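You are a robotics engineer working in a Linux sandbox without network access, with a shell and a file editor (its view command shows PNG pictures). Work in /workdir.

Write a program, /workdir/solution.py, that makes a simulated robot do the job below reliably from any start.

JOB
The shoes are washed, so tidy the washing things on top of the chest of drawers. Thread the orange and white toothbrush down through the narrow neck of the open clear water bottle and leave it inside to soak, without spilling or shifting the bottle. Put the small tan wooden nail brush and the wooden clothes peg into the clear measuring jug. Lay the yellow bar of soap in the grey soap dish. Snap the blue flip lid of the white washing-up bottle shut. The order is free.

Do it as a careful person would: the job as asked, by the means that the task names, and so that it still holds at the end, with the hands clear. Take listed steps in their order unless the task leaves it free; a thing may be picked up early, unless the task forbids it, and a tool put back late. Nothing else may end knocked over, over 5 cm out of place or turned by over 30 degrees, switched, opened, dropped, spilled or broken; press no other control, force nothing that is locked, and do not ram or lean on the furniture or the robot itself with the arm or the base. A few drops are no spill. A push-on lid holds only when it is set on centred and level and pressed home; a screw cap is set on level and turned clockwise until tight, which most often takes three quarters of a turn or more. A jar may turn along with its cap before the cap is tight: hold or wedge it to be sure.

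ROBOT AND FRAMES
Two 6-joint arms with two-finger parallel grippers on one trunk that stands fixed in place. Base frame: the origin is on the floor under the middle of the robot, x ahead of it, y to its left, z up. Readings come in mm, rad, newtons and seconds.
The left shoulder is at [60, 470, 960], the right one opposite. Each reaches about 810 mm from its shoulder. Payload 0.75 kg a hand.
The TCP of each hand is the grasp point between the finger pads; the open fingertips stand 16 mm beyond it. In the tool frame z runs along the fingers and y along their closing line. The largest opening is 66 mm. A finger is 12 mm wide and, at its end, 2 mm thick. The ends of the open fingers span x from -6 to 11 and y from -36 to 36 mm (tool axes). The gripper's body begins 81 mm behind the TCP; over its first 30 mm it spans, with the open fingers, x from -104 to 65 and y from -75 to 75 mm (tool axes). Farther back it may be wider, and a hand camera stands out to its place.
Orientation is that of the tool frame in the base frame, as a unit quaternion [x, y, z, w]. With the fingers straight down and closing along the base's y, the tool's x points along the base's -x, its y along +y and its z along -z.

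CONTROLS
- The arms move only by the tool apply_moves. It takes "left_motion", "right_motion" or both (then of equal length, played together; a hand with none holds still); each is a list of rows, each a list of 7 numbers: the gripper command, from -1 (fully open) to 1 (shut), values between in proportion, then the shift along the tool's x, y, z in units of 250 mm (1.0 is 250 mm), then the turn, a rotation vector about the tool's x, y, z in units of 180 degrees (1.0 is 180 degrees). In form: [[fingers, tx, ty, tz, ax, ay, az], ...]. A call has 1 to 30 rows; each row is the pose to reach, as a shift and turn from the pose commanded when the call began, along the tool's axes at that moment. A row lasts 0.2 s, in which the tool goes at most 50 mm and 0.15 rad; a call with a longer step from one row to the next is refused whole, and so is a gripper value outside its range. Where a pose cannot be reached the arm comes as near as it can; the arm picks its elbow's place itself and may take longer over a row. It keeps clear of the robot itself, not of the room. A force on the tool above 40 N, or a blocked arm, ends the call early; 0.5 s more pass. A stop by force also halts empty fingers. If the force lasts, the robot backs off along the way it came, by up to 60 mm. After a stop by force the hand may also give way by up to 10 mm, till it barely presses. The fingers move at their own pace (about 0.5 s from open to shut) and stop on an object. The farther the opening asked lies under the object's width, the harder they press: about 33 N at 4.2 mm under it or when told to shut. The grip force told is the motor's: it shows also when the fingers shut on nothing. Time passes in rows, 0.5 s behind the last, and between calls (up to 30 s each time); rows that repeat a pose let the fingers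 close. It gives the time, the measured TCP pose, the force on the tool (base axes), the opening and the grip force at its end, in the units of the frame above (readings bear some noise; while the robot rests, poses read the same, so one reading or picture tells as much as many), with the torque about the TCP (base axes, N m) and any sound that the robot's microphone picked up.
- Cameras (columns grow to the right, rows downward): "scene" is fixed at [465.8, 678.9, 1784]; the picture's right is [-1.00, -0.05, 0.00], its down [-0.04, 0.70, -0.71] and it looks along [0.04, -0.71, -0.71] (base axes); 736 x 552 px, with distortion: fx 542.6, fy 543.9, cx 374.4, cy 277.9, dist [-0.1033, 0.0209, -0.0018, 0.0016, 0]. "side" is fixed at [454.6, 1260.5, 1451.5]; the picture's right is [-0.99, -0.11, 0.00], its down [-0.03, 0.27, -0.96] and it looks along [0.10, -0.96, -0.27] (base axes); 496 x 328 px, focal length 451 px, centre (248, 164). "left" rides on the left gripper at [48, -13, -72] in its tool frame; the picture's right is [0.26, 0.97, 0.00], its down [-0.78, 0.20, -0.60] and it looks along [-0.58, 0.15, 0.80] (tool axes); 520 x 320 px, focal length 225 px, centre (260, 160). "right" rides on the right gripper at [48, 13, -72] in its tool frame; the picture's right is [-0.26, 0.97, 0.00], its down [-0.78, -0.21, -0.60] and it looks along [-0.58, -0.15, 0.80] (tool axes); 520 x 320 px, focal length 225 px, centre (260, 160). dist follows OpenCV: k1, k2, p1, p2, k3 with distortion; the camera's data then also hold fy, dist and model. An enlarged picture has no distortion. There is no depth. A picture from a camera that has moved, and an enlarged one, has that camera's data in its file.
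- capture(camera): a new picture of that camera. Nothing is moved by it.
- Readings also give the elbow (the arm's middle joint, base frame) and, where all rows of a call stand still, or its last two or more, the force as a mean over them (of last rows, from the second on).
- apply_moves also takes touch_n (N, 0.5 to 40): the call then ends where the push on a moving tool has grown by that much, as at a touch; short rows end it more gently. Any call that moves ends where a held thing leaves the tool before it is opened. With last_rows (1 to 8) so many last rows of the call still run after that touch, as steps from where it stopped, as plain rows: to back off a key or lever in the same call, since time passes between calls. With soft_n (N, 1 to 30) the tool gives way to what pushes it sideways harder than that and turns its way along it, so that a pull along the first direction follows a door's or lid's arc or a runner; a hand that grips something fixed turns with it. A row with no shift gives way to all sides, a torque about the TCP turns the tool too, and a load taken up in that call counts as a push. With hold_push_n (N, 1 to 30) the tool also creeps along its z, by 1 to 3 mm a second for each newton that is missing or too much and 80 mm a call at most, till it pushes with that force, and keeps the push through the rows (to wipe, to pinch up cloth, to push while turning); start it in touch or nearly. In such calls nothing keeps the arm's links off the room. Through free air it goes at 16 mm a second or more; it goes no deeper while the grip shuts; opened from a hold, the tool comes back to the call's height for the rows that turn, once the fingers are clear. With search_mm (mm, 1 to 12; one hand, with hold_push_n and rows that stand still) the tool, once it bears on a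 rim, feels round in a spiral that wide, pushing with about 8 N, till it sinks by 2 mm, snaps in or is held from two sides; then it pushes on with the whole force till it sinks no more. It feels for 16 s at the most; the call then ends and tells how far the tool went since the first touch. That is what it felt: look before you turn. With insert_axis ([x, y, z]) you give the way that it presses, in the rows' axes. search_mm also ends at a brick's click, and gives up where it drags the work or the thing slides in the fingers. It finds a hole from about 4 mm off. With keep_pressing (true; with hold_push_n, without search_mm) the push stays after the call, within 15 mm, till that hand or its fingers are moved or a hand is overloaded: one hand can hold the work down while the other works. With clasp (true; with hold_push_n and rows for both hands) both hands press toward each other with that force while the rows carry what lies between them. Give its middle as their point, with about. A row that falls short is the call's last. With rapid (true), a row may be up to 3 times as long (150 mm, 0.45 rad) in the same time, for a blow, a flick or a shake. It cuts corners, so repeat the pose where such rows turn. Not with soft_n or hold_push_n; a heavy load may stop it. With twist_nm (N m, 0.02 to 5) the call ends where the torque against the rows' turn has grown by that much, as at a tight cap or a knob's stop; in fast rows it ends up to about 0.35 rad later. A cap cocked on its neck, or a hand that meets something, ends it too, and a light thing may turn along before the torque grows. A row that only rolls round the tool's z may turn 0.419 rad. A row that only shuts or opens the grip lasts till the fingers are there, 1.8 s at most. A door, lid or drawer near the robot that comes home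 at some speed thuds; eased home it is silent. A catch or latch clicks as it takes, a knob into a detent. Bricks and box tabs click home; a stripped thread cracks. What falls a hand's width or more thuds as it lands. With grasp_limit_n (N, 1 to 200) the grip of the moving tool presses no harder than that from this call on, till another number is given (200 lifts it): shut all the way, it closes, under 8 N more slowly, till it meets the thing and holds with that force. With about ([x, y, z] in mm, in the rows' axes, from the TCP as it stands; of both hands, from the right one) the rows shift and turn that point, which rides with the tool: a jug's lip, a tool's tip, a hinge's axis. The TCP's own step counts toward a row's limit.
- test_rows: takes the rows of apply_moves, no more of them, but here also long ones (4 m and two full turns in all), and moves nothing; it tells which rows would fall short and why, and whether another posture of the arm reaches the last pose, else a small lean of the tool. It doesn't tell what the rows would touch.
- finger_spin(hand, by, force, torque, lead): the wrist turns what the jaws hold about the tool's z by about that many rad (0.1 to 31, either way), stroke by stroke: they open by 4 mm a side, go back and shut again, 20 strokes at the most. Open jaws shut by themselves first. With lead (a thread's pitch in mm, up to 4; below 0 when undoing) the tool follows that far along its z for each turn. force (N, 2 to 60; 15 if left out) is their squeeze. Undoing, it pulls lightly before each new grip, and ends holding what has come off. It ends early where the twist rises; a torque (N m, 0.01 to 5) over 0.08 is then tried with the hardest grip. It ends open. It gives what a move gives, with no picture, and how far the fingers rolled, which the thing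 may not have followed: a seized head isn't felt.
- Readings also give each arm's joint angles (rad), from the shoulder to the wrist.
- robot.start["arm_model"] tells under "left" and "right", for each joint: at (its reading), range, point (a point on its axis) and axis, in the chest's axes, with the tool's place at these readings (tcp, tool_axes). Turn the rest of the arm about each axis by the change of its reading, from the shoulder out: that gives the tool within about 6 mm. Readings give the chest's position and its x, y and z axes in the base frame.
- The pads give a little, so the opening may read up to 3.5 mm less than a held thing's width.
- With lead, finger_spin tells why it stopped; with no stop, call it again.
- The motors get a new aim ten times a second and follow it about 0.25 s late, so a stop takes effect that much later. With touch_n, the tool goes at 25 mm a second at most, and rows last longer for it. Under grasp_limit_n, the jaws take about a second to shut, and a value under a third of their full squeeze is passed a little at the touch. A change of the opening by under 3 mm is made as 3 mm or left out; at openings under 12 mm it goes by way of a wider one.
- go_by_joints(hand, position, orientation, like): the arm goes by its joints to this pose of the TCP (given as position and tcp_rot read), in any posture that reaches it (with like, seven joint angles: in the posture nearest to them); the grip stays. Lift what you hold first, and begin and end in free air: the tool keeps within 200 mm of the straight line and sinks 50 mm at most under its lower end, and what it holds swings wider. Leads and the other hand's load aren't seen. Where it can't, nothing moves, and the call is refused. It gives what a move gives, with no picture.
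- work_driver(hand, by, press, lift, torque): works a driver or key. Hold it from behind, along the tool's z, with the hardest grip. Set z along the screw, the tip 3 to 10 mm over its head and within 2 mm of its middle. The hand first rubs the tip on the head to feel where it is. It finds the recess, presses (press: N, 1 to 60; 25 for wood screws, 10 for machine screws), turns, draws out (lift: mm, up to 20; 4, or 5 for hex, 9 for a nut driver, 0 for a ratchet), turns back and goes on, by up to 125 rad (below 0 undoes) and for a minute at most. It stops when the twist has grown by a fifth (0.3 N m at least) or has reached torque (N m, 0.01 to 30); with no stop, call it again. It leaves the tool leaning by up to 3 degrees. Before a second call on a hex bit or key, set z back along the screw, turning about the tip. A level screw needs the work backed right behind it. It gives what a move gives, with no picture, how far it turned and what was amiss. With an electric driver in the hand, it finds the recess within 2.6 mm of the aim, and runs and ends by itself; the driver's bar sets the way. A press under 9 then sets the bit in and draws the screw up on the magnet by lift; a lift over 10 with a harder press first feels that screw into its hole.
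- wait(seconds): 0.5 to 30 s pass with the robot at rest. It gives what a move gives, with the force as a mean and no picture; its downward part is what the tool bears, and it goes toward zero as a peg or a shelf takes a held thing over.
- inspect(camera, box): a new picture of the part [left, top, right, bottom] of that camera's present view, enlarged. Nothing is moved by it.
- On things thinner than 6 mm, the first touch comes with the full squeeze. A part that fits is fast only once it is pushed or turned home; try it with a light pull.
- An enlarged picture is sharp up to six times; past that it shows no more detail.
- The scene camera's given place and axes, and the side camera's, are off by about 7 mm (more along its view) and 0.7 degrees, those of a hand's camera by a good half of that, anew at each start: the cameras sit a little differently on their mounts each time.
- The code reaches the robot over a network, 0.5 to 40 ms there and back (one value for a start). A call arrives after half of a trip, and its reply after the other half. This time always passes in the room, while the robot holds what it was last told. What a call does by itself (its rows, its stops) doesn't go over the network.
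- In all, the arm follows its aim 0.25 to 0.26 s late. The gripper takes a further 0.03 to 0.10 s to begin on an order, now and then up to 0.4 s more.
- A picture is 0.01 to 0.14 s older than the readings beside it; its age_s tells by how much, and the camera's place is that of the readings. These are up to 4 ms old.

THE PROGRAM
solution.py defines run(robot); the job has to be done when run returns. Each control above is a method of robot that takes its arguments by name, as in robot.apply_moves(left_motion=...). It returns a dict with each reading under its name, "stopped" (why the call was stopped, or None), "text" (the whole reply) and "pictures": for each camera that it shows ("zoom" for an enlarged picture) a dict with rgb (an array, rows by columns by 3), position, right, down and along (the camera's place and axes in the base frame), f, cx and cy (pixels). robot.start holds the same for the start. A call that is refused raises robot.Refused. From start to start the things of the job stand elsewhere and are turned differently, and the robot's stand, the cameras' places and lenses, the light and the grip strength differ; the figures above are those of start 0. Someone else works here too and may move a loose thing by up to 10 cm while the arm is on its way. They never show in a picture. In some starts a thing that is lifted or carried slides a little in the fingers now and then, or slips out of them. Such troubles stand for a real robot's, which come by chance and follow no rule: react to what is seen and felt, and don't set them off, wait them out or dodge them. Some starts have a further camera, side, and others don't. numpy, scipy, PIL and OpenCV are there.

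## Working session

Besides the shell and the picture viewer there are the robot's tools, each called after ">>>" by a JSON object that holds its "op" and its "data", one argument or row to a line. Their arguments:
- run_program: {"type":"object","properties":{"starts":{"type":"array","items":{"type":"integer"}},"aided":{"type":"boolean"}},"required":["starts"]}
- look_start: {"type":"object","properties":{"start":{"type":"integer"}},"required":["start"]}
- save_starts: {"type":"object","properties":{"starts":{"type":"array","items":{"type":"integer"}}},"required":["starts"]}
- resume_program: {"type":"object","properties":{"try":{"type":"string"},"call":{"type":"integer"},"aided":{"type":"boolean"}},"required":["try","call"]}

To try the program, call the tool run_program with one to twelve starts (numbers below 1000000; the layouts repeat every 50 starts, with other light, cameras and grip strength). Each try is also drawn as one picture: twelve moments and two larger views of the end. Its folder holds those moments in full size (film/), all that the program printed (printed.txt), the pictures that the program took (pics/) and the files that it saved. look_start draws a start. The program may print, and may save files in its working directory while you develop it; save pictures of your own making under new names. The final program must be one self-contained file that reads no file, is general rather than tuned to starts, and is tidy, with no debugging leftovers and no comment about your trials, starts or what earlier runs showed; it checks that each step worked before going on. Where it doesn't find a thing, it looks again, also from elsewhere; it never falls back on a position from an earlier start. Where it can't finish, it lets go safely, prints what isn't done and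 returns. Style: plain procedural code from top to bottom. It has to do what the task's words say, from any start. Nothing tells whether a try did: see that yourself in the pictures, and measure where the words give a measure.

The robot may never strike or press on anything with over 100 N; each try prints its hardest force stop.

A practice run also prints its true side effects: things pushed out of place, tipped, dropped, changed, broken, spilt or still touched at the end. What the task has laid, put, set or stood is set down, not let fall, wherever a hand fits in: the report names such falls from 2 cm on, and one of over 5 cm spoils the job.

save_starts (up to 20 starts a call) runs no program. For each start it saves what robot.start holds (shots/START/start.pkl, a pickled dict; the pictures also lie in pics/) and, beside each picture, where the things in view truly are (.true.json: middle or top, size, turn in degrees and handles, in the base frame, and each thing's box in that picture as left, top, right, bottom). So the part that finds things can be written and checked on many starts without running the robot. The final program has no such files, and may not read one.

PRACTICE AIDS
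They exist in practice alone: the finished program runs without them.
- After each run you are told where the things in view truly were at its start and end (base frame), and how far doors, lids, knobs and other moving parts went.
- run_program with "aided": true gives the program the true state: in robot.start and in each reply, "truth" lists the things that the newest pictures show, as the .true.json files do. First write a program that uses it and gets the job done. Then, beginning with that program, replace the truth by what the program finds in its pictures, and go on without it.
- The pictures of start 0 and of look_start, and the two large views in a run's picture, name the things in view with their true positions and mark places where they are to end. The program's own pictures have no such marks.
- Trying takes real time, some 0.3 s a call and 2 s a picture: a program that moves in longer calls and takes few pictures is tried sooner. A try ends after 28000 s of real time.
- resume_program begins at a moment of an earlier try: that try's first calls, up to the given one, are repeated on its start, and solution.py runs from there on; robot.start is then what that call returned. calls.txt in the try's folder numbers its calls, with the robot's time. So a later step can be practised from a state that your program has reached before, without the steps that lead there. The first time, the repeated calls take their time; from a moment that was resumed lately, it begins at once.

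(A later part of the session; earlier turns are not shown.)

```bash
cd /workdir; cat src/50_see.py src/60_plan.py
```

```text
# ---------------------------------------------------------------- finding things

# Ranges of brightness, redness and yellowness against the wood, as lowest and highest values.
COLOURS = {
    "yellow": [((-0.2, -0.24, 0.24), (2, -0.05, 0.75)), ((0.3, -0.42, 0.07), (2, -0.18, 0.75))],
    "gold": [((-0.3, -0.22, 0.5), (2, 0.12, 4))],
    "tan": [((-0.4, -0.07, 0.08), (2, 0.14, 0.5)), ((0.3, -0.3, 0.06), (2, 0, 0.22))],
    "orange": [((-0.4, 0.14, 0.12), (2, 0.75, 1.2))],
    "veiled tan": [((-0.6, -0.25, 0.03), (2, -0.08, 0.5)), ((-0.6, -0.08, 0.08), (2, 0.14, 0.5))],
    "veiled orange": [((-0.4, 0.05, 0.05), (2, 0.75, 1.2))],
    "white": [((0.3, -0.33, -0.26), (2, -0.12, -0.03))],
    "grey": [((-0.45, -0.33, -0.26), (0.6, -0.19, -0.15))],
    "blue": [((-2, -3, -3), (0.6, -0.38, -0.4))],
    "hazy": [((-0.25, -0.235, -0.13), (0.42, -0.06, 0))],
    "pale": [((-0.3, -1.5, -0.2), (2, -0.07, 0.02)), ((-1, -2, 0), (0.6, -0.3, 1))],
    "black": [((-5, -0.42, -0.3), (-0.4, -0.13, 0.1))],
}


def slab(corner, levels):
    """Points of a stack of rounded rectangles, each given by height, half length and half width."""
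    rings = []
    for z, length, width in levels:
        radius = min(corner, width)
        arc = circle(radius, z) @ turn(2, 0.098)
        rings.append(arc + np.sign(arc) * [length - radius, width - radius, 0])
    return np.vstack(rings)


def drum(*levels):
    """Points of a round solid, from heights and radii."""
    return np.vstack([circle(radius, z) for z, radius in levels])


def rod(*stations):
    """Points of a rod along x, from x, height of the axis, half width and half height at its stations."""
    return np.vstack([np.roll(circle(1, 0, 16), 1, 1) * [0, width, height] + [x, 0, z] for x, z, width, height in stations])


def flip_lid(degrees):
    """Points of the washing-up bottle's lid when it is open by an angle."""
    return (drum((205, 20), (213, 20), (215, 18)) - HINGE) @ turn(1, np.radians(degrees)) + HINGE


HINGE = np.array([-20.0, 0.0, 207.0])
MOUTH = np.array([0.0, 0.0, 213.0])
DISH_FLOOR = 8.5
BRISTLES = slab(2, [(7.2, 13, 4.6), (16.3, 13, 4.6)]) + [79, 0, 0]
# The convex, coloured parts of each thing in its own frame.
PARTS = {
    "soap": [("yellow", slab(22, [(15.5 + side * z, length, width) for side in (-1, 1) for z, length, width in [
        (4.3, 43.4, 27.8), (8.6, 42.5, 26), (12.3, 39.7, 21), (14.8, 35.4, 13), (15.6, 30.6, 4)]]))],
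    "nail brush": [("tan", slab(12, [(14, 44, 14.5), (18, 47.5, 18), (30, 47.5, 18), (34, 44, 14.5)]))],
    "peg": [("tan", slab(1, [(0, 36, 6), (10, 36, 6)]))],
    "toothbrush": [("orange", rod((-71, 5.2, 6.8, 4.2), (-40, 5.4, 8, 5.4), (-0.8, 5.3, 5.3, 4.1))),
                   ("white", rod((0, 5.3, 5.2, 3.8), (54, 4.5, 3.4, 2.4))),
                   ("white", np.vstack([rod((64, 4.4, 5.8, 2.4), (89, 4.4, 6, 2.4), (95, 4.4, 2, 1.5)), BRISTLES]))],
    "dish": [("grey", slab(25, [(22, 61.7, 44.3), (23.5, 61.7, 44.3)]))],
    "jug": [("hazy", drum((0, 48), (4, 50))), ("pale", drum((0, 49), (145, 60)))],
    "water bottle": [("gold", drum((197.2, 15.1), (199, 15.4), (201.5, 14.7))), ("pale", drum((0, 27), (8, 32))),
                     ("pale", drum((8, 32), (140, 32)))],
    "washing-up bottle": [("blue", drum((191, 20.5), (205, 20.5))), ("blue", flip_lid(150)),
                          ("pale", slab(20, [(0, 20, 37), (8, 23, 40), (165, 23, 40)]))],
    "cap": [("gold", drum((0, 16), (13, 15.5)))],
}


def coloured(view, colour):
    """The mask of a view's pixels that have a colour."""
    if colour not in view:
        masks = [cv2.inRange(tones(view), np.float32(low), np.float32(high)) for low, high in COLOURS[colour]]
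        view[colour] = cv2.blur(np.float32(np.max(masks, axis=0) > 0), (3, 3))
    return view[colour]


def mark_bristles(view, place):
    """Add a mask to the view of what is pale blue and speckled like the toothbrush's bristles."""
    size = int(1.5 * view["K"][0, 0] / np.linalg.norm(place - view["pose"][:3, 3])) * 2 + 3
    disc = cv2.getStructuringElement(cv2.MORPH_ELLIPSE, (size, size))
    grey = cv2.GaussianBlur(np.float32(view["rgb"][..., 1]), (0, 0), size / 14)
    speckle = cv2.morphologyEx(grey, cv2.MORPH_CLOSE, disc) - cv2.morphologyEx(grey, cv2.MORPH_OPEN, disc)
    blueness = -tones(view)[..., 1:].sum(2)
    mask = (blueness + np.minimum(speckle, 14) / 280 > 0.445) & (blueness < 0.75) & (grey > 65)
    view["bristle"] = cv2.blur(cv2.morphologyEx(np.float32(mask), cv2.MORPH_CLOSE, disc), (3, 3))


def colour_map(views, colour, height):
    """For each place at a height over the chest, in steps of 3 mm, the share of views that show the colour."""
    total = 0
    for view in views:
        stack = np.dstack([coloured(view, colour), 1 - coloured(view, "black")])
        total = total + from_above(view, stack, shifted(view["pose"], -height * UP), state["top"][0], TOP_SIZE, 3)
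    return total[..., 0] / np.maximum(total[..., 1], 0.6 + 0.15 * sum(view["camera"] in HANDS for view in views))


def stencil(points):
    """Weights that reward colour within a part's footprint and, unless the part is tall, punish it just outside."""
    inside = np.zeros((81, 81), np.float32)
    cv2.fillConvexPoly(inside, cv2.convexHull(np.int32(16 * (points[:, 1::-1] / 3 + 40))), 1, shift=4)
    band = cv2.dilate(inside, np.ones((9, 9))) - cv2.dilate(inside, np.ones((3, 3)))
    return inside / inside.sum() - band / band.sum() * (np.ptp(points[:, 2]) < 50)


def search(name, parts, views):
    """The free place and the turn in which the views best show a thing's colours."""
    yaws = np.radians(np.arange(0, 360, 5) if name in GRIPS or name == "dish" else [0])
    scores = 1
    for colour, points in parts:
        seen = colour_map(views, colour, points[:, 2].mean())
        match = [cv2.filter2D(seen, -1, stencil(points @ turn(2, -yaw)), borderType=cv2.BORDER_CONSTANT) for yaw in yaws]
        scores = scores * np.maximum(match, 0.01) ** (1 / len(parts))
    places = grid(range(0, TOP_SIZE[0], 3), range(0, TOP_SIZE[1], 3), [0]) + [*state["top"][0], TOP]
    free = room_distance(places + 5 * UP, (name, "top", "dish")) > 0
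    if name in state["things"]:
        free &= np.linalg.norm(places - state["things"][name][:3, 3], axis=1) < 130
    yaw, place = divmod((scores.reshape(len(yaws), -1) * free).argmax(), len(places))
    return frame(places[place], turn(2, yaws[yaw]))


def with_handle(jug, views):
    """The jug's pose turned to where its handle veils the wood."""
    poses = frame(jug[:3, 3], turn(2, np.radians(np.arange(0, 360, 5))))
    handle = spread(poses, grid([96], [-6, 0, 6], range(40, 131, 10)))
    score = sum((sample(coloured(view, "hazy") - 3 * np.float32(bare_wood(view)), project(view, handle))).mean(1)
                for view in views)
    return poses[score.argmax()]


def sample(image, pixels):
    pixels = np.float32(np.clip(pixels, -9, 9999))
    return cv2.remap(image, pixels[..., 0], pixels[..., 1], cv2.INTER_LINEAR)


def outline(view, pose, points, count=48):
    """Evenly spread points of a part that lie on its outline in a view, with the outward normals there."""
    pixels = project(view, apply(pose, points))
    hull = cv2.convexHull(np.float32(pixels), returnPoints=False)[:, 0]
    hull = np.r_[hull, hull[0]]
    sides = np.diff(pixels[hull], axis=0) + 1e-9
    along = np.r_[0, np.cumsum(np.linalg.norm(sides, axis=1))]
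    marks = (np.arange(count) + 0.5) * along[-1] / count
    spots = np.stack([np.interp(marks, along, column) for column in points[hull].T], 1)
    return spots, unit(sides[np.searchsorted(along, marks) - 1, ::-1] * [1, -1])


def edges(view, pose, colour, points, reach):
    """Where a part's colour ends within reach of its expected outline: points, normals, pixels, mm per pixel."""
    spots, normals = outline(view, pose, points)
    scale = max((apply(pose, points.mean(0)) - view["pose"][:3, 3]) @ view["pose"][:3, 2], 30) / view["K"][0, 0]
    steps = np.linspace(-1, 1, 25) * max(reach / scale, 3.5)
    expected = project(view, apply(pose, spots))
    probes = expected[:, None] + steps[:, None] * normals[:, None]
    inside = sample(coloured(view, colour), probes)
    ending = np.cumsum(inside - 0.5, axis=1).argmax(1)
    profile = inside[..., None] if colour == "bristle" else sample(np.float32(view["rgb"]), probes)
    change = (np.gradient(profile, axis=1) ** 2).sum(2) + 1e-6
    change *= np.abs(steps - steps[ending, None]) < max(2.5, steps[14])
    found = expected + normals * (change @ steps / change.sum(1))[:, None]
    good = (ending > 1) & (ending < 22) & in_picture(view, probes).all(1)
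    good &= sample(coloured(view, "black"), (found + 3 * normals)[None])[0] < 0.5
    return spots[good], normals[good], found[good], scale


def outline_misses(pose, pairs):
    """How far, in mm, the found edges lie from the outlines of the thing in a pose."""
    return np.concatenate([((project(view, apply(pose, spots)) - found) * normals).sum(1) * scale / (0.6 + 0.5 * scale)
                           for view, spots, normals, found, scale in pairs])


def fit(parts, views, pose, freedom=(20, 20, 0, 0, 0, 0.3), reaches=(9, 5, 3)):
    """Fit a pose to the outlines in the views; gives it and how many whole outlines bear it out.

    The freedom tells how far the pose may shift and turn, in its own axes.
    """
    start, change = pose, np.zeros(6)
    for reach in reaches:
        pairs = [(view, *edges(view, pose, colour, points, reach)) for view in views for colour, points in parts]
        for _ in range(5):
            trials = (change + np.vstack([np.eye(6) * 1e-4, np.zeros(6)])) * freedom
            *slopes, misses = [outline_misses(start @ frame(trial[:3], rotation(trial[3:])), pairs) for trial in trials]
            J = (np.array(slopes) - misses).T * 1e4
            weights = 1 / (1 + (misses * 4 / reach) ** 2)
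            change -= np.linalg.solve(J.T * weights @ J + np.eye(6), J.T * weights @ misses + change)
        pose = start @ frame((change * freedom)[:3], rotation((change * freedom)[3:]))
    return pose, (np.abs(misses) < 1.5).sum() / (48 * len(parts))


# ---------------------------------------------------------------- choosing grips

# Per thing: width, height of the grip, least height of the fingertips, places of the grip along it.
GRIPS = {
    "soap": (57, 15, 5, (0,)),
    "nail brush": (36, 24, 13, (-32, 0, 32)),
    "peg": (12, 5, 0, (-26, 26)),
    "toothbrush": (14, 5, 0, (-76, -62, -35, -8)),
}


def jaw_gap(name):
    return min(GRIPS[name][0] + 18, 66)


def body_points(name):
    _, length, width, _, height = SOLIDS[name][0]
    return box_points((-length, -width, 0), (length, width, height), 20)


def holds(name):
    """Tool frames, in the frame of a lying thing, that grip it across; and how awkward each is."""
    width, height, tips, places = GRIPS[name]
    along, pitch, tilt, flip = grid(places, range(-50, 51, 10), (-14, -7, 0, 7, 14), (0, np.pi)).T
    R = turn(0, np.radians(tilt)) @ turn(1, np.pi - np.radians(pitch)) @ turn(2, flip)
    corner = 5 * np.abs(R[:, 2, 0]) + (width / 2 + 1) * np.abs(R[:, 2, 1])
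    depth = np.minimum((height - tips - corner) / -R[:, 2, 2], 12)
    pinch = np.c_[np.full_like(depth, 2.5), 0 * depth, 16 - depth]
    frames = frame(np.c_[along, 0 * along, np.full_like(along, height)], R) @ frame(-pinch)
    possible = spread(frames, HAND_BODY)[..., 2].min(1) > 9
    return frames[possible], ((tilt / 3.5) ** 2 + (pitch / 25) ** 2)[possible]


def reach_cost(hand, poses):
    """How close to its limits the arm comes at each pose; infinite beyond them."""
    q = inverse(hand, poses)
    strain = 20 * np.maximum(0.2 - slack(q), 0) + 12 * np.maximum(0.6 - q[..., 4], 0)
    return np.where(slack(q) > 0.02, strain, np.inf)


def room_cost(hand, poses, skip, fingers):
    """How close to other things the arm comes at each pose; infinite where it would touch."""
    room = clearance(hand, inverse(hand, poses), skip, fingers)
    return np.where(room > 4, (np.maximum(30 - room, 0) / 6) ** 2, np.inf)


def column_cost(hand, poses, heights, skip, fingers):
    """The cost of coming straight down to each pose through the given heights."""
    columns = np.array([shifted(poses, np.multiply.outer(height, UP)) for height in heights])
    cost = reach_cost(hand, columns).max(0)
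    cost[np.abs(np.diff(inverse(hand, columns), axis=0)).max((0, 2), initial=0) > 1.2] = np.inf
    reached = np.isfinite(cost)
    if reached.any():
        cost[reached] += np.max([room_cost(hand, level[reached], skip, fingers) for level in columns], axis=0)
    return cost


def carry_cost(hand, name, hold, poses):
    """How far the joints turn in carrying a thing to each pose, from where it lies or is held."""
    start = inverse(hand, state["things"][name] @ hold) if name in state["things"] else joints(hand)
    return 2 * np.abs(inverse(hand, poses) - start).max(-1)


def lying_cost(hand, name, poses):
    return column_cost(hand, poses, (0, 45), (name, "top"), finger_points(jaw_gap(name)))


def in_dish(hand, name, hold):
    """The best tool pose for laying a held thing in the dish, and its cost."""
    yaw, pitch, tilt = grid((0, np.pi), (-0.14, 0, 0.14), (-0.12, 0, 0.12)).T
    lift = 32 * np.abs(pitch) + 12 * np.abs(tilt)
    poses = state["things"]["dish"] @ frame((DISH_FLOOR + lift[:, None]) * UP, turn(2, yaw) @ turn(1, pitch) @ turn(0, tilt)) @ hold
    cost = column_cost(hand, poses, (0, 40), (name, "dish", "top"), finger_points(66))
    cost += 3 * lift + carry_cost(hand, name, hold, poses)
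    return poses[cost.argmin()], cost.min()


def bearing(hand, name):
    x, y, _ = state["things"][name][:3, 3] - shoulder(hand)
    return np.degrees(np.arctan2(y, x))


def in_jug(hand, name, hold):
    """The tool pose that takes a held thing deepest into the jug without a touch, and its cost."""
    lean, roll, beyond = grid(range(0, 76, 5), (-25, 0, 25, 155, 180, 205), range(-30, 41, 7)).T
    poses = frame(np.c_[beyond, 0 * beyond, 0 * beyond], leaning(0, lean, roll))
    load = apply(np.linalg.inv(hold), body_points(name))
    fingers = np.vstack([load, finger_points(GRIPS[name][0] + 10)])
    points = spread(poses, np.vstack([fingers, HAND_BODY]))
    radius = np.hypot(points[..., 0], points[..., 1])
    lowest = np.interp(radius, (41, 51, 52, 78, 79, 107, 108), (5, 140, 152, 152, 144, 144, 15))
    poses[:, 2, 3] = (lowest - points[..., 2]).max(1)
    fall = poses[:, 2, 3] + points[:, :len(load), 2].min(1) + 1000 * (radius[:, :len(load)].max(1) > 51)
    best = np.arange(0, len(fall), 11) + fall.reshape(-1, 11).argmin(1)
    headings = turn(2, np.radians(bearing(hand, "jug") + np.arange(-60, 61, 15)))
    poses = (frame(state["things"]["jug"][:3, 3], headings)[:, None] @ poses[best]).reshape(-1, 4, 4)
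    fall = np.tile(fall[best], len(headings))
    heights = np.outer((0, 0.5, 1), 165 - fall)
    cost = np.where(fall < 112, (fall / 10) ** 2, np.inf) + carry_cost(hand, name, hold, poses)
    tried = np.argsort(cost + reach_cost(hand, shifted(poses, heights[..., None] * UP)).max(0))[:30]
    cost = cost[tried] + column_cost(hand, poses[tried], heights[:, tried], (name, "jug", "top"), fingers)
    return poses[tried[cost.argmin()]], cost.min()


def in_bottle(hand, name, hold):
    """The best tool pose for letting go of the toothbrush in the bottle's neck, and its cost."""
    upright = frame(state["things"]["water bottle"][:3, 3], turn(2, np.radians(np.arange(0, 360, 6))) @ turn(1, np.pi / 2))
    poses = upright @ frame((0, 0, -5)) @ hold
    poses[:, 2, 3] = TOP + 230
    cost = column_cost(hand, poses, range(0, 181, 30), (name, "water bottle"), finger_points(30))
    cost += carry_cost(hand, name, hold, poses) + ((hold[0, 3] + 80) / 4 if hold[0, 3] < -50 else np.inf)
    return poses[cost.argmin()], cost.min()


def on_chest(hand, name, hold):
    """The best tool pose for laying a held thing on one of the free spots, and its cost."""
    spots, onward = state["spots"]
    tried = np.argsort(onward + reach_cost(hand, spots @ hold))[:200]
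    cost = onward[tried] + lying_cost(hand, name, spots[tried] @ hold)
    return spots[tried[cost.argmin()]] @ hold, cost.min()


def choose_spots(name, ending):
    """Note free spots on the chest for a thing, each with the cost of delivering it from there."""
    x, y, yaw = grid(range(45, 400, 35), range(45, 680, 35), np.radians(range(0, 360, 15))).T
    spots = frame(np.c_[x, y, 0 * x] + [*state["top"][0], TOP], turn(2, yaw))
    points = spread(spots, body_points(name))
    room = np.minimum(inside_top(points), room_distance(points, (name, "top"))).min(1)
    spots, room = spots[room > 20], room[room > 20]
    frames, awkward = holds(name)
    onward = np.full(len(spots), 200.0)
    for hand in HANDS:
        costs = [cost + ending(hand, name, hold)[1] if cost < 4 else np.inf for hold, cost in zip(frames, awkward)]
        for index in np.argsort(costs)[:3]:
            if np.isfinite(costs[index]):
                onward = np.minimum(onward, costs[index] + lying_cost(hand, name, spots @ frames[index]))
    onward += np.maximum(50 - room, 0) / 10
    state["spots"] = spots, onward - onward.min()
    return onward.min()


def best_hold(name, ending):
    """The hand and hold that best serve both taking a thing and delivering it, and their cost."""
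    frames, awkward = holds(name)
    options = [(cost, hand, index) for hand in HANDS
               for index, cost in enumerate(awkward + lying_cost(hand, name, state["things"][name] @ frames))]
    best = np.inf, None, None
    for cost, hand, index in sorted(options):
        if cost < best[0]:
            total = cost + ending(hand, name, frames[index])[1]
            best = min(best, (total, hand, frames[index]), key=lambda option: option[0])
    return best
```

```bash
cd /workdir; cat src/70_look.py src/90_run.py
```

```text
# ---------------------------------------------------------------- looking again

def watch(hand, targets, postures, eye=None):
    """Take a free hand to where it sees the targets, across another eye's view, clear of the other arm's postures."""
    centre = targets.mean(0)
    eye = state["mounts"]["scene"][:3, 3] if eye is None else eye
    heading, lean, roll, distance = grid(range(-150, 151, 15), (25, 38, 50, 62), range(0, 360, 45), (250, 320, 410, 520)).T
    aim = leaning(heading, lean, roll)
    eyes = centre - aim[:, :, 2] * distance[:, None]
    poses = frame(eyes, aim @ turn(0, -0.3)) @ np.linalg.inv(state["mounts"][hand])
    q = inverse(hand, poses)
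    cost = distance / 50 + reach_cost(hand, poses) / 2 + np.abs(q - joints(hand)).max(1) / 2
    cost += 6 * (unit(aim[:, :2, 2]) @ unit((centre - eye)[:2])) ** 2
    tried = np.argsort(cost)[:min(400, np.isfinite(cost).sum())]
    room = np.min([clearance(hand, q[tried])] + [arm_gap(hand, q[tried], posture) - 15 for posture in postures], axis=0)
    tried = tried[room > 35]
    for index in tried:
        lines = sight_lines(eyes[index], targets)[:, 5:]
        hidden = np.minimum(room_distance(lines), arm_distance(other(hand), joints(other(hand)), lines)).min(1) < 3
        cost[index] += 30 * hidden.mean()
    state["grip"][hand] = 66
    if not any(travel(hand, poses[index]) for index in tried[np.argsort(cost[tried])[:6]]):
        park(hand)


def look(centre, radius):
    """Enlarged pictures of a place from each camera that faces it."""
    facing = [hand for hand in HANDS if in_picture(lens(hand), project(lens(hand), centre))]
    return [zoom(camera, centre, radius) for camera in ["scene"] + facing]


def guises(name):
    """The ways in which a thing may show its parts by now."""
    parts = PARTS[name]
    if name == "washing-up bottle":
        return [parts, [parts[0], ("blue", flip_lid(0)), parts[2]]]
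    rolls = (0, np.pi / 2, np.pi) if name == "nail brush" and name in state["fallen"] else [0]
    return [[(colour, (points - 17 * UP) @ turn(0, roll) + 17 * UP) for colour, points in parts] for roll in rolls]


def sighting(name, views, least=0.38):
    """The pose in which the views show a thing, where it was or elsewhere; None if they don't show it."""
    turns = name in GRIPS or name == "dish"
    before = state["things"].get(name)
    fits = [fit(parts, views, guess, (20, 20, 0, 0, 0, 0.3 * turns))
            for parts in guises(name) for guess in (search(name, parts, views), before) if guess is not None]
    pose, support = max(fits, key=lambda fitted: fitted[1])
    spine = apply(pose, np.outer((-0.8, 0, 0.8), (SOLIDS[name][0][1], 0, 0)) + 12 * UP)
    if support < least or any(view["camera"] in HANDS for view in views): D('sight', name, pose[:2, 3], '%.0f' % np.degrees(np.arctan2(pose[1, 0], pose[0, 0])), 'support %.2f' % support, len(views))  # DEV
    if support < least or name in GRIPS and room_distance(spine, (name, "top", "dish")).min() < -3:
        return None
    if before is None:
        return with_handle(pose, views) if name == "jug" else pose
    if not turns:
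        return frame(pose[:3, 3], before[:3, :3])
    reversed_ = name != "toothbrush" and pose[:3, 0] @ before[:3, 0] < 0
    return pose @ frame(R=turn(2, np.pi * reversed_))


def locate(name, views, least=0.38):
    """Note where the views show a thing; False if they don't."""
    pose = sighting(name, views, least)
    if pose is not None:
        state["things"][name] = pose
    return pose is not None


def review():
    """Look over the whole chest for things that have been moved, and closely at tall ones in doubt."""
    views = scene_tiles()
    for name, before in state["things"].items():
        pose = sighting(name, views)
        moved = pose is not None and np.linalg.norm((pose - before)[:2, 3]) > 15
        if moved:
            D('moved', name, before[:2, 3], pose[:2, 3])  # DEV
            state["things"][name] = pose
        if (moved or pose is None) and SOLIDS[name][0][4] > 100:
            hand = HANDS[int(before[1, 3] > 0)]
            watch(hand, outer_points(name), [joints(other(hand))])
            if not relocate(name, hand, [joints(other(hand))]):
                state["things"][name] = before


def find(name):
    """Look for a thing all over the chest: with the scene camera and with each hand's from several sides."""
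    views = scene_tiles()
    for hand, share in (("right", 0.3), ("left", 0.7), ("right", 0.6), ("left", 0.4)):
        middle = np.r_[state["top"][0] + [0.5, share] * TOP_SIZE, TOP]
        watch(hand, middle + grid((-80, 80), (-120, 120), [100]), [joints(other(hand))], views[-1]["pose"][:3, 3])
        views.append(snap(hand))
        park(hand)
    return locate(name, views, 0.8)


def look_round(name, radius):
    return look(state["things"][name][:3, 3] + SOLIDS[name][-1][4] / 2 * UP, radius)


def relocate(name, watcher, postures):
    """Look closely at a thing, if need be also from a second side; False if it isn't there."""
    views = look_round(name, 175)
    if locate(name, views):
        return True
    watch(watcher, outer_points(name), postures, lens(watcher)["pose"][:3, 3])
    return locate(name, views + look_round(name, 175))


def outer_points(name):
    """A few points just outside a thing, which a camera has to see to see the thing."""
    return apply(state["things"][name], 1.1 * body_points(name)[::len(body_points(name)) // 12] + 3 * UP)


def watch_with_both(name):
    """Turn both hands' cameras on a thing; False if it isn't there."""
    for hand, across in zip(HANDS, ("scene", HANDS[0])):
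        watch(hand, outer_points(name), [joints(other(hand))], lens(across)["pose"][:3, 3])
    return locate(name, look_round(name, 175))


def displacement(name, before, after):
    """The farthest that any point of a thing lies from where it was."""
    return np.linalg.norm(apply(after, body_points(name)) - apply(before, body_points(name)), axis=1).max()


def carried(hand):
    """The pose of what a hand holds."""
    return tool_pose(hand) @ np.linalg.inv(state["hold"])


def note_hold(hand, name, pose):
    state["hold"] = np.linalg.inv(pose) @ tool_pose(hand)
    state["load"][hand] = apply(np.linalg.inv(state["hold"]), body_points(name))


def measure_hold(hand, name, views):
    """Note how a thing sits in the fingers now, in case it slid or swung; False if it isn't seen there."""
    parts, rolls = PARTS[name], [0]
    if name in state["fallen"]:
        rolls = {"toothbrush": range(-180, 180, 20), "nail brush": range(-180, 180, 90)}.get(name, rolls)
    if name == "toothbrush":
        parts = [parts[0], ("bristle", BRISTLES)]
        for view in views:
            mark_bristles(view, apply(carried(hand), BRISTLES[0]))
    pinch = np.array([apply(state["hold"], (2.5, 0, 11))[0], 0, 5.3 if name == "toothbrush" else SOLIDS[name][0][4] / 2])
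    parts = [(colour, points - pinch) for colour, points in parts]
    slide, sink, swing, roll = grid(range(-18, 19, 3), (-4, 0, 4), np.radians(range(-50, 51, 2)), np.radians(rolls)).T
    R = Rotation.from_rotvec(np.outer(swing, state["hold"][:3, 1])).as_matrix() @ turn(0, roll)
    poses = carried(hand) @ frame(pinch + np.c_[slide, 0 * slide, sink], R)
    score = -0.006 * (np.abs(slide) + np.abs(sink)) - 0.4 * np.abs(swing) - 0.02 * np.abs(roll)
    for view, (colour, points) in itertools.product(views, parts):
        inner = 0.85 * points[::1 + 2 * (len(points) // 60)] + 0.15 * points.mean(0)
        pixels = project(view, spread(poses, inner)).reshape(-1, 3 * len(inner), 2)
        score += sample(coloured(view, colour), pixels).reshape(len(poses), -1).mean(1)
    pose, support = fit(parts, views, poses[score.argmax()], (3, 0.3, 1, 0.06, 0.02, 0.006), (6, 3.5, 2))
    D('hold', name, apply(np.linalg.inv(carried(hand)), pose[:3, 3]) - pinch, np.degrees(rotation_vector(carried(hand)[:3, :3].T @ pose[:3, :3])), 'support %.2f' % support, len(views), 'w', opening(hand))  # DEV
    if support > 0.25:
        note_hold(hand, name, pose @ frame(-pinch))
    return support > 0.25


def filling(name, colour, radius, heights):
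    """The volume, in ml, within a clear vessel at which two views, or the only unhindered one, show a colour."""
    points = grid(*[range(-radius, radius + 1, 3)] * 2, range(*heights, 3))
    points = apply(state["things"][name], points[np.hypot(points[:, 0], points[:, 1]) <= radius])[None]
    shown = clear = 0
    for view in look(points[0].mean(0), 90):
        shown += sample(coloured(view, colour), project(view, points))
        clear += sample(1 - coloured(view, "black"), project(view, points))
    D('filling', name, '%.1f' % (0.027 * (shown > np.clip(clear - 0.5, 0.8, 1.5)).sum()), '%.1f' % np.mean(clear))  # DEV
    return 0.027 * np.sum(shown > np.clip(clear - 0.5, 0.8, 1.5))


# ---------------------------------------------------------------- the job

def begin(robot):
    state.clear()
    state.update(robot=robot, reading=robot.start, wall=735.0, things={"unknown": frame((600, -50, TOP))},
                 errors={camera: 0 * sizes for camera, sizes in ERROR_SIZES.items()}, clicks=0, fallen=set(),
                 wood={}, grain={}, matches=[], command={}, grip=dict.fromkeys(HANDS, 66),
                 drag={hand: np.zeros((2, 6)) for hand in HANDS}, load=dict.fromkeys(HANDS, np.zeros((0, 3))))
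    state["mounts"] = {camera: mount(camera, robot.start["pictures"][camera]) for camera in ERROR_SIZES}
    for hand in HANDS:
        anchor(hand)


def survey():
    """Calibrate the arms and cameras, and find the chest and everything on it."""
    tiles = scene_tiles()
    learn_wood(tiles)
    map_grain(tiles)
    views = [placed(view) for view in tiles + calibrate_arm("right") + calibrate_arm("left")]
    state.update(top=find_top(tiles), things={})
    state["wall"] = state["top"][1, 0] + 5
    for name in [name for name in PARTS if not locate(name, views, 0.8)]:
        find(name)


def deliver(hand, name):
    """Take a held thing to its home and leave it there; it stays in the hand if something is amiss."""
    goal = bring_over(hand, name)
    if goal is None:
        return
    if name == "toothbrush":
        thread_into_bottle(hand)
    elif name == "soap":
        put_in_dish(hand, goal)
    else:
        put_in_jug(hand, goal)


def put_away(name):
    """Pick a thing up and take it home, or to a better place for that; True once it is seen at home."""
    home, planner = HOMES[name]
    review()
    if not all(each in state["things"] or find(each) for each in (name, home)):
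        return is_home(name)
    cost, hand, hold = best_hold(name, planner)
    D('---', name, 'direct %.0f' % cost, hand)  # DEV
    tries = 3
    if cost > 30:
        onward = choose_spots(name, planner) + 15
        moving = best_hold(name, on_chest)
        D(name, 'regrasp %.0f %.0f' % (onward, moving[0]), moving[1])  # DEV
        if moving[0] + onward < cost:
            (cost, hand, hold), tries = moving, 0
    if np.isinf(cost) or not pick_up(hand, name, hold):
        return False
    for _ in range(tries):
        if holding(hand):
            deliver(hand, name)
    if holding(hand):
        lay_down(hand, name, hold)
    if len(state["load"][hand]):
        print("The", name, "slipped out of the fingers.")
        state["fallen"].add(name)
        let_go(hand, 0)
        if home == "jug" and find(name):
            return False
    return is_home(name)


def attempt(job):
    """One try at a job; True if it is then seen to be done."""
    try:
        return shut_lid() if job == "flip lid" else put_away(job)
    except state["robot"].Refused as refusal:
        print("The robot refused a move:", refusal)
        for hand in HANDS:
            anchor(hand)
            if holding(hand):
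                set_down_below(hand)
            state["load"][hand] = np.zeros((0, 3))
        return False


def still_done(job):
    return lid_is_shut() if job == "flip lid" else is_home(job)


def run(robot):
    begin(robot)
    survey()
    jobs, done = ["flip lid", *HOMES], []
    for _ in range(3):
        done += [job for job in jobs if job not in done and any(attempt(job) for _ in range(4))]
        review()
        done = [job for job in done if still_done(job)]
        if len(done) == len(jobs):
            break
    for hand in HANDS:
        park(hand)
    undone = [job for job in jobs if job not in done]
    print("Not done: " + ", ".join(undone) if undone else "All done.")
```

```bash
cd /workdir; cat src/80_steps.py; cat dev/wrap.py; cat dev/lg.sh
```

```text
# ---------------------------------------------------------------- taking and putting

# Where each thing goes, and the planner for getting it there.
HOMES = {"soap": ("dish", in_dish), "peg": ("jug", in_jug), "nail brush": ("jug", in_jug),
         "toothbrush": ("water bottle", in_bottle)}


def holding(hand):
    return len(state["load"][hand]) > 0 and opening(hand) > 3


def column(hand, pose, height):
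    return inverse(hand, shifted(pose, np.linspace(0, height, 3)[:, None] * UP))


def pick_up(hand, name, hold):
    """Take a lying thing; False if it has been moved or the fingers didn't get it."""
    planned = state["things"][name]
    state["grip"][hand] = jaw_gap(name)
    if not approach(hand, shifted(planned @ hold, 45 * UP)):
        return False
    postures = column(hand, planned @ hold, 60)
    watch(other(hand), apply(planned, body_points(name)[::5]), postures)
    calibrate(snap(hand))
    if not relocate(name, other(hand), postures):
        del state["things"][name]
        return False
    if displacement(name, planned, state["things"][name]) > 12:
        print("The", name, "has been moved.")
        return False
    grasp = state["things"][name] @ hold
    for height in (SOLIDS[name][0][4] + 3, 0):
        glide(hand, shifted(grasp, height * UP), 9)
        settle(hand, shifted(grasp, height * UP), 1.5 + height / 20)
    D('grasp miss', tool_pose(hand)[:3, 3] - grasp[:3, 3])  # DEV
    if np.linalg.norm(tool_pose(hand)[:3, 3] - grasp[:3, 3]) < 5:
        set_grip(hand, 0)
    if abs(opening(hand) - GRIPS[name][0] + 2) > 5:
        D('bad width', opening(hand))  # DEV
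        set_grip(hand, jaw_gap(name))
        rise(hand, 50)
        return False
    note_hold(hand, name, state["things"].pop(name))
    rise(hand, 50)
    return True


def let_go(hand, height):
    """Open the fingers a little and rise to a height over the chest."""
    set_grip(hand, min(opening(hand) + 12, 66))
    state["load"][hand] = np.zeros((0, 3))
    rise(hand, max(TOP + height - tool_pose(hand)[2, 3], 10))


def bring_over(hand, name):
    """Carry a thing to above its home and look at both again; gives the tool's goal below, or None."""
    home, planner = HOMES[name]
    for _ in range(4):
        goal, cost = planner(hand, name, state["hold"])
        planned, home_before = apply(goal, state["load"][hand]), state["things"][home]
        height = TOP + SOLIDS[home][-1][4] + 20 - planned[:, 2].min()
        D('bring', name, 'cost %.0f' % cost, goal[:3, 3])  # DEV
        if np.isinf(cost) or not approach(hand, shifted(goal, height * UP)) or not holding(hand):
            return None
        postures = column(hand, goal, height)
        watch(other(hand), np.vstack([planned[::5] + height * UP, apply(home_before, circle(12, SOLIDS[home][-1][4], 4))]), postures)
        if not relocate(home, other(hand), postures) or not holding(hand):
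            return None
        measure_hold(hand, name, look(carried(hand)[:3, 3], SOLIDS[name][0][1] + 30))
        misses = planned + (state["things"][home] - home_before)[:3, 3] - apply(goal, state["load"][hand])
        if np.linalg.norm(misses, axis=1).max() < 9:
            return shifted(goal, misses.mean(0))
    return None


def lay_down(hand, name, hold):
    """Lay a held thing on a free spot of the chest."""
    choose_spots(name, HOMES[name][1])
    goal, cost = on_chest(hand, name, hold)
    D('lay down', name, goal[:3, 3], cost)  # DEV
    if arm_gap(hand, column(hand, goal, 45), joints(other(hand))).min() < 40:
        park(other(hand))
    if np.isinf(cost) or not any(approach(hand, shifted(goal, height * UP)) for height in (45, 100)):
        set_down_below(hand)
    if holding(hand):
        glide(hand, goal, 9)
        settle(hand, goal, 2, 2)
    if holding(hand):
        state["things"][name] = goal @ np.linalg.inv(hold)
        let_go(hand, 70)


def set_down_below(hand):
    """Lower what a hand holds straight down onto whatever is there, and let go."""
    poses = shifted(tool_pose(hand), -np.arange(0, 500, 3)[:, None] * UP)
    points = spread(poses, np.vstack([HAND_BODY, finger_points(opening(hand)), state["load"][hand]]))
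    glide(hand, poses[np.argmax(room_distance(points).min(1) < 2)], 9)
    let_go(hand, poses[0, 2, 3] - TOP)


def put_in_dish(hand, goal):
    """Lower the soap into the dish and let go."""
    for height in (22, -1):
        glide(hand, shifted(goal, height * UP), 8)
        settle(hand, shifted(goal, height * UP), 2.5, 2)
    let_go(hand, 80)


def put_in_jug(hand, goal):
    """Lower a thing as far as it goes into the jug and let go; keep it if it doesn't get well inside."""
    height = tool_pose(hand)[2, 3] - goal[2, 3]
    for share in (0.75, 0.5, 0.25, 0):
        glide(hand, shifted(goal, share * height * UP), 16)
        if np.linalg.norm((tool_pose(hand) - goal)[:3, 3] - share * height * UP) > 12 or not holding(hand):
            D('strayed', share, (tool_pose(hand) - goal)[:3, 3] - share * height * UP)  # DEV
            break
    D('jug miss', (tool_pose(hand) - goal)[:3, 3], 'low %.0f' % (apply(tool_pose(hand), state["load"][hand])[:, 2].min() - TOP))  # DEV
    if holding(hand) and apply(tool_pose(hand), state["load"][hand])[:, 2].min() < TOP + 120:
        let_go(hand, 195)
    else:
        glide(hand, shifted(goal, height * UP), 16)


def seen_home(name):
    """Whether the cameras, as they stand, show a thing in its home."""
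    if name == "toothbrush":
        return filling("water bottle", "veiled orange", 27, (100, 185)) > 0.6
    if name != "soap":
        return filling("jug", "veiled tan", 48, (3, 100)) > (1.5 if name == "peg" else 28)
    pose, support = fit(PARTS["soap"], look_round("dish", 90), shifted(state["things"]["dish"], DISH_FLOOR * UP),
                        (10, 10, 0.5, 0, 0, 0.2), (16, 9, 5, 3))
    offset = apply(np.linalg.inv(state["things"]["dish"]), pose[:3, 3])
    D('soap home', offset, support)  # DEV
    return support > 0.38 and (np.abs(offset) < [20, 16, 17]).all()


def is_home(name):
    """Whether a thing is in its home, if need be after a second look with both hands."""
    home = HOMES[name][0]
    if name in state["things"] or home not in state["things"]:
        return False
    return seen_home(name) or watch_with_both(home) and seen_home(name)


# ---------------------------------------------------------------- the toothbrush

# The middle of the toothbrush's head at the front of the bristles, and of its handle.
BRUSH_TIP, BRUSH_HANDLE = np.array([92.0, 0.0, 11.0]), np.array([-40.0, 0.0, 5.3])


def sight_neck(hand):
    """Measure the held toothbrush against the ring on the bottle's neck, from two sides at least."""
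    ring, bottle = PARTS["water bottle"][:1], state["things"]["water bottle"]
    mouth, views = apply(bottle, MOUTH), []
    for attempt in range(3):
        if attempt:
            eye = (views[-1] if views else lens(other(hand)))["pose"][:3, 3]
            watch(other(hand), mouth + grid((-12, 12), (-12, 12), (-10, 45)), column(hand, tool_pose(hand), -180), eye)
        for view in look(mouth + 65 * UP, 100):
            seen, support = fit(ring, [view], bottle, (1, 1, 1, 0, 0, 0), (5, 3, 2, 2))
            view["pose"] = shifted(view["pose"], (bottle - seen)[:3, 3])
            head = project(view, apply(carried(hand), BRISTLES))[None]
            D('  neck', view["camera"], (bottle - seen)[:3, 3], '%.2f' % support, '%.2f' % sample(1 - coloured(view, "black"), head).mean())  # DEV
            if support > 0.3 and sample(1 - coloured(view, "black"), head).mean() > 0.8:
                views.append(view)
        ways = [unit(view["pose"][:3, 3] - mouth) for view in views]
        if any(np.linalg.norm(np.cross(a, b)) > 0.55 for a in ways for b in ways):
            break
    return len(views) > 0 and holding(hand) and measure_hold(hand, "toothbrush", views)


def upright(hand, point, height):
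    """The tool pose that holds the toothbrush head down, with a point of it at a height over the mouth."""
    R = carried(hand)[:3, :3]
    place = apply(state["things"]["water bottle"], MOUTH + height * UP)
    return frame(place, rotation(np.cross(R[:, 0], -UP)) @ R) @ frame(-point) @ state["hold"]


def enter_neck(hand, offset):
    """Inch the toothbrush's head into the bottle's neck; False if it comes to rest on the rim."""
    mouth = apply(state["things"]["water bottle"], MOUTH)
    expected = np.inf
    log = []  # DEV
    for step in range(30):
        tip = apply(np.linalg.inv(state["hold"]), BRUSH_TIP + [0, *offset] + np.clip(expected, -0.7, 0.5) * UP)
        miss = apply(tool_pose(hand), tip) - mouth
        log.append('%.1f,%.1f,%.1f' % (*((apply(carried(hand), BRUSH_TIP) - mouth) @ carried(hand)[:3, 1:3]), miss[2]))  # DEV
        expected = miss[2] if miss[2] > 5 else min(expected, miss[2])
        if miss[2] < -8 or miss[2] - expected > 7 or np.linalg.norm(miss[:2]) > 8:
            break
        down = 0 if 1.5 < miss[2] < 6 and np.linalg.norm(miss[:2]) > 0.8 + 0.04 * step else 2
        expected -= down
        if not inch(hand, tip, -np.clip(miss[:2], -3, 3) * (0.8 if miss[2] > 1.5 else 0.35), down) or not holding(hand):
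            break
    D('enter', miss[2] < -8, ' '.join(log[2:]))  # DEV
    return miss[2] < -8


def thread_into_bottle(hand):
    """Thread the toothbrush down the neck as far as the fingers go and let go; keep it if it won't go in."""
    for offset in [(0, 0), (0, 0), (0, 1), (0, -1), (1.2, 0), (-1.2, 0), (0, 2), (0, -2)]:
        if not (sight_neck(hand) and carried(hand)[2, 0] < -0.99 and glide(hand, upright(hand, BRUSH_TIP, 12), 6)):
            return
        if enter_neck(hand, offset):
            break
        rise(hand, 24, 8)
    else:
        return
    last = MOUTH[2] - 230 + BRUSH_TIP[0] - state["hold"][0, 3]
    start = upright(hand, BRUSH_TIP, 0)
    aside = carried(hand)[:3, 2] * (BRUSH_TIP - BRUSH_HANDLE)[2]
    log = []  # DEV
    for depth in np.linspace(18, last, 9):
        goal = shifted(start, aside * np.interp(depth, (45, 90), (0, 1)) - depth * UP)
        glide(hand, goal, 8)
        log.append('%.0f,%.0f,%.0f' % tuple((tool_pose(hand) - goal)[:3, 3]))  # DEV
        if tool_pose(hand)[2, 3] - goal[2, 3] > 9 and holding(hand):
            D('stalled', log)  # DEV
            glide(hand, shifted(start, 24 * UP), 8)
            return
    D('down', *log)  # DEV
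    let_go(hand, 280)


# ---------------------------------------------------------------- the flip lid

FINGERTIP = np.array([2.5, 0.0, 16.0])
# The way of the shut fingertips round the hinge: under the open lid, over the top, and onto the shut lid.
LID_SWEEP = HINGE + [(-85, 0, 12), (-60, 0, 3), (-36, 0, 2), (-31, 0, 16), (-18, 0, 29), (0, 0, 34), (15, 0, 32), (25, 0, 24)]


def plan_sweep():
    """The hand and tool poses that best suit the sweep, and their cost."""
    heading, lean, roll = grid(range(-48, 49, 8), range(30, 61, 5), (0, 90, 180, 270)).T
    tips = apply(state["things"]["washing-up bottle"], LID_SWEEP)
    poses = frame(tips[:, None], leaning(heading, lean, roll)) @ frame(-FINGERTIP)
    options = []
    for hand in HANDS:
        cost = (heading / 15) ** 2 + ((lean - 48) / 6) ** 2 + np.interp(roll, (0, 90, 180, 270), (2, 4, 0, 4))
        cost += np.max([column_cost(hand, level, (0,), ("washing-up bottle",), finger_points(0)) for level in poses], axis=0)
        cost[np.abs(np.diff(inverse(hand, poses), axis=0)).max((0, 2)) > 0.6] = np.inf
        options.append((cost.min(), hand, poses[:, cost.argmin()]))
    return min(options, key=lambda option: option[0])


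def lid_angle():
    """By how many degrees the flip lid is seen to be open."""
    bottle = state["things"]["washing-up bottle"]
    views = look(apply(bottle, HINGE), 65)
    angles = [150, 120, 90, 60, 40, 20, 0]
    supports = [fit([PARTS["washing-up bottle"][0], ("blue", flip_lid(angle))], views, bottle, (3, 3, 0.3, 0, 0, 0))[1]
                for angle in angles]
    D('lid', np.array(supports) * 10)  # DEV
    return angles[np.argmax(supports)]


def lid_is_shut():
    """Whether the flip lid lies on the cap, if need be after a second look with both hands."""
    return lid_angle() == 0 or watch_with_both("washing-up bottle") and lid_angle() == 0


def shut_lid():
    """Flip the lid over with a fingertip and press it till it clicks; True if it is then seen shut."""
    review()
    if "washing-up bottle" not in state["things"] and not find("washing-up bottle"):
        return False
    planned = state["things"]["washing-up bottle"]
    cost, hand, poses = plan_sweep()
    D('sweep', cost, hand)  # DEV
    state["grip"][hand] = 0
    if np.isinf(cost) or not approach(hand, poses[0]):
        return False
    watch(other(hand), apply(planned, grid((-25, 25), (-25, 25), (150, 220))), inverse(hand, poses))
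    seen = relocate("washing-up bottle", other(hand), inverse(hand, poses))
    shift = (state["things"]["washing-up bottle"] - planned)[:3, 3]
    if not seen or np.linalg.norm(shift) > 10:
        return False
    poses, clicks = shifted(poses, shift), state["clicks"]
    for pose in poses[1:]:
        glide(hand, pose, 8)
    above = apply(poses[-1], FINGERTIP)
    for press in range(22):
        if state["clicks"] > clicks or not inch(hand, FINGERTIP, 0.3 * (above - apply(tool_pose(hand), FINGERTIP))[:2], 3):
            break
    D('pressed', press, apply(tool_pose(hand), FINGERTIP) - above)  # DEV
    rise(hand, 45)
    return lid_is_shut() and (state["clicks"] > clicks or press == 21)



# ================= DEV ONLY =================
import sys as _sys, pickle as _pk, time as _tm, traceback as _tb
np.set_printoptions(precision=1,suppress=True,linewidth=200)
TRUTH={}
class _Rec:
    def __init__(s,r):
        s.r=r;s.start=r.start;s.Refused=r.Refused;s.n=0;s.log=[];s.note(r.start)
    def note(s,r):
        for t in r.get('truth',[]): TRUTH[t['name']]=t
    def __getattr__(s,k):
        def f(**kw):
            s.n+=1
            r=getattr(s.r,k)(**kw);s.note(r)
            ex={a:b for a,b in r.items() if not a.startswith(('left_','right_','chest','time','text','truth','pictures','stopped','taken')) and 'allow a turn' not in a and 'times;' not in a and a!='stops so far'}
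            if ex: print('   #',s.n,k,ex)
            s.log.append((s.n,k,{a:b for a,b in r.items() if a not in('pictures','text')}))
            return r
        return f
VIEWS=[]
_mv=make_view
def make_view(camera,picture):
    v=_mv(camera,picture)
    if picture is not state['robot'].start['pictures'][camera]:
        v['n']=state['robot'].n
        VIEWS.append(dict({k:x for k,x in v.items() if k!='rgb'},truth=dict(TRUTH),things={k:x.copy() for k,x in state['things'].items()},tool={h:tool_pose(h) for h in HANDS},errors=dict(state['errors']),
            held={k:x for k,x in state.get('held',{}).items()},wood=dict(state['wood']),
            reading={a:b for a,b in state['reading'].items() if a not in('pictures','text')},by=[f.name for f in _tb.extract_stack()[-7:-1]]))
    return v
def D(*a): print(f"[{state['robot'].n} {state['reading']['time_s']:.0f}s]",*a)
def TP(n):
    t=TRUTH[n];return frame([*t['centre'][:2],t['foot_top_z'][0]],turn(2,np.radians(t['yaw'])))
_run=run
def run(robot):
    rec=_Rec(robot);t0=_tm.time();out=_sys.stdout;_sys.stdout=open('log.txt','w',1)
    try: _run(rec)
    finally:
        _pk.dump(dict(views=VIEWS,log=rec.log,state={k:v for k,v in state.items() if k not in('robot','reading','grain','survey')}),open('dev.pkl','wb'))
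        _sys.stdout.close();_sys.stdout=out
        print(*open('log.txt').readlines()[-1:],'real %.0fs cpu %.0fs'%(_tm.time()-t0,_tm.process_time()))
def TR(n):
    t=TRUTH.get(n);return t and (t['centre'],t['yaw'],t['tilt'])
def rebegin(robot):
    robot.start=dict(robot.start);robot.start['pictures']={c:robot.r.capture(camera=c)['pictures'][c] for c in ERROR_SIZES};begin(robot)
#!/bin/bash
# lg.sh run from to : log without routine lines
grep -v '  neck \| lid \|pressed\|soap home\|sweep 0\|jug miss' runs/$1/log.txt | cut -c1-${4:-170} | sed -n "${2:-10},${3:-80}p"
```

```bash
cd /workdir; for s in 26 113 117; do echo == $s; grep -n -B2 -A2 'stop ' runs/019_start$s/log.txt | cut -c1-200; done; echo; grep -c 'enter True' runs/019*/log.txt; grep -c 'enter False' runs/019*/log.txt; grep -h 'slipped\|moved' runs/019*/log.txt | cut -c1-150
```

```text
== 26
17-[87 159s] grasp miss [-0.4 -0.7 -0.3]
18-[89 162s] bring soap cost 2 [ 530.2 -322.2  889.1]
19:[90 165s] stop right stopped in row 6 (right hand): the held thing left the tool; the commanded  q3 0.96
20-The right arm was stopped in row 6 (right hand): the held thing left the tool; the commanded pose is now the measured one
21-The soap slipped out of the fingers.
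--
45-[219 377s] grasp miss [-0.9  1.  -1.9]
46-[221 380s] bring nail brush cost 45 [ 635.3   71.9 1015.2]
47:[222 382s] stop left stopped in row 9 (left hand): the force on the tool passed its limit at 40  q3 0.60
48:[225 385s] stop left stopped in row 5 (left hand): the force on the tool passed its limit at 40  q3 0.62
49-[231 393s] sight jug [650.8  66.9] 0 support 0.93 2
50-[234 393s] hold nail brush [0.4 0.2 0.4] [ 0.1 -0.2  0.1] support 1.38 3 w 35.6
== 113
32-[149 267s] grasp miss [-1.4  0.5  0.3]
33-[151 270s] bring peg cost 43 [678.6 274.9 992.6]
34:[153 277s] stop right stopped in row 4 (right hand): the force on the tool passed its limit at 40 q3 0.63
35:[156 280s] stop right stopped in row 4 (right hand): the force on the tool passed its limit at 40 q3 0.65
36-[162 288s] sight jug [674.1 277.1] 0 support 0.70 2
37-[165 288s] hold peg [ 4.2 -0.5 -4.4] [ 1.5 48.8 -1.2] support 1.19 3 w 11.0
== 117
42-[197 349s] grasp miss [-0.1  0.8  1.5]
43-[199 352s] bring toothbrush cost 10 [ 595.9 -110.4 1090. ]
44:[200 354s] stop right stopped in row 7 (right hand): the force on the tool passed its limit at 40 q3 0.54
45:[203 360s] stop right stopped in row 19 (right hand): the force on the tool passed its limit at 4 q3 0.53
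46-[209 365s] sight water bottle [ 605.6 -106.4] 0 support 1.17 2
47-[211 365s] hold toothbrush [-0.4 -0.5  1.1] [-2.   1.  -0.3] support 1.55 2 w 13.3
--
50-[213 365s] hold toothbrush [-1.1 -0.4  0.3] [-2.2  0.  -0.2] support 1.56 2 w 13.3
51-[217 370s] enter True -0.5,-1.2,-2.0 -0.2,-2.0,-9.2
52:[218 371s] stop right stopped in row 5 (right hand): the force on the tool passed its limit at 40 q3 0.65
53-[229 389s] down 1,1,1 1,2,0 0,2,-0 1,1,-1 -0,2,-0 -0,2,1 -1,1,3 0,1,1 -1,1,-1
54-[233 392s] filling water bottle 5.9 2.0

runs/019_start102/log.txt:1
runs/019_start103/log.txt:1
runs/019_start107/log.txt:1
runs/019_start109/log.txt:1
runs/019_start110/log.txt:1
runs/019_start112/log.txt:1
runs/019_start113/log.txt:1
runs/019_start114/log.txt:1
runs/019_start116/log.txt:1
runs/019_start117/log.txt:1
runs/019_start118/log.txt:1
runs/019_start26/log.txt:1
runs/019_start102/log.txt:0
runs/019_start103/log.txt:0
runs/019_start107/log.txt:0
runs/019_start109/log.txt:0
runs/019_start110/log.txt:0
runs/019_start112/log.txt:0
runs/019_start113/log.txt:0
runs/019_start114/log.txt:0
runs/019_start116/log.txt:0
runs/019_start117/log.txt:0
runs/019_start118/log.txt:0
runs/019_start26/log.txt:0
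The soap has been moved.
The toothbrush has been moved.
The nail brush has been moved.
The soap has been moved.
The soap slipped out of the fingers.
```

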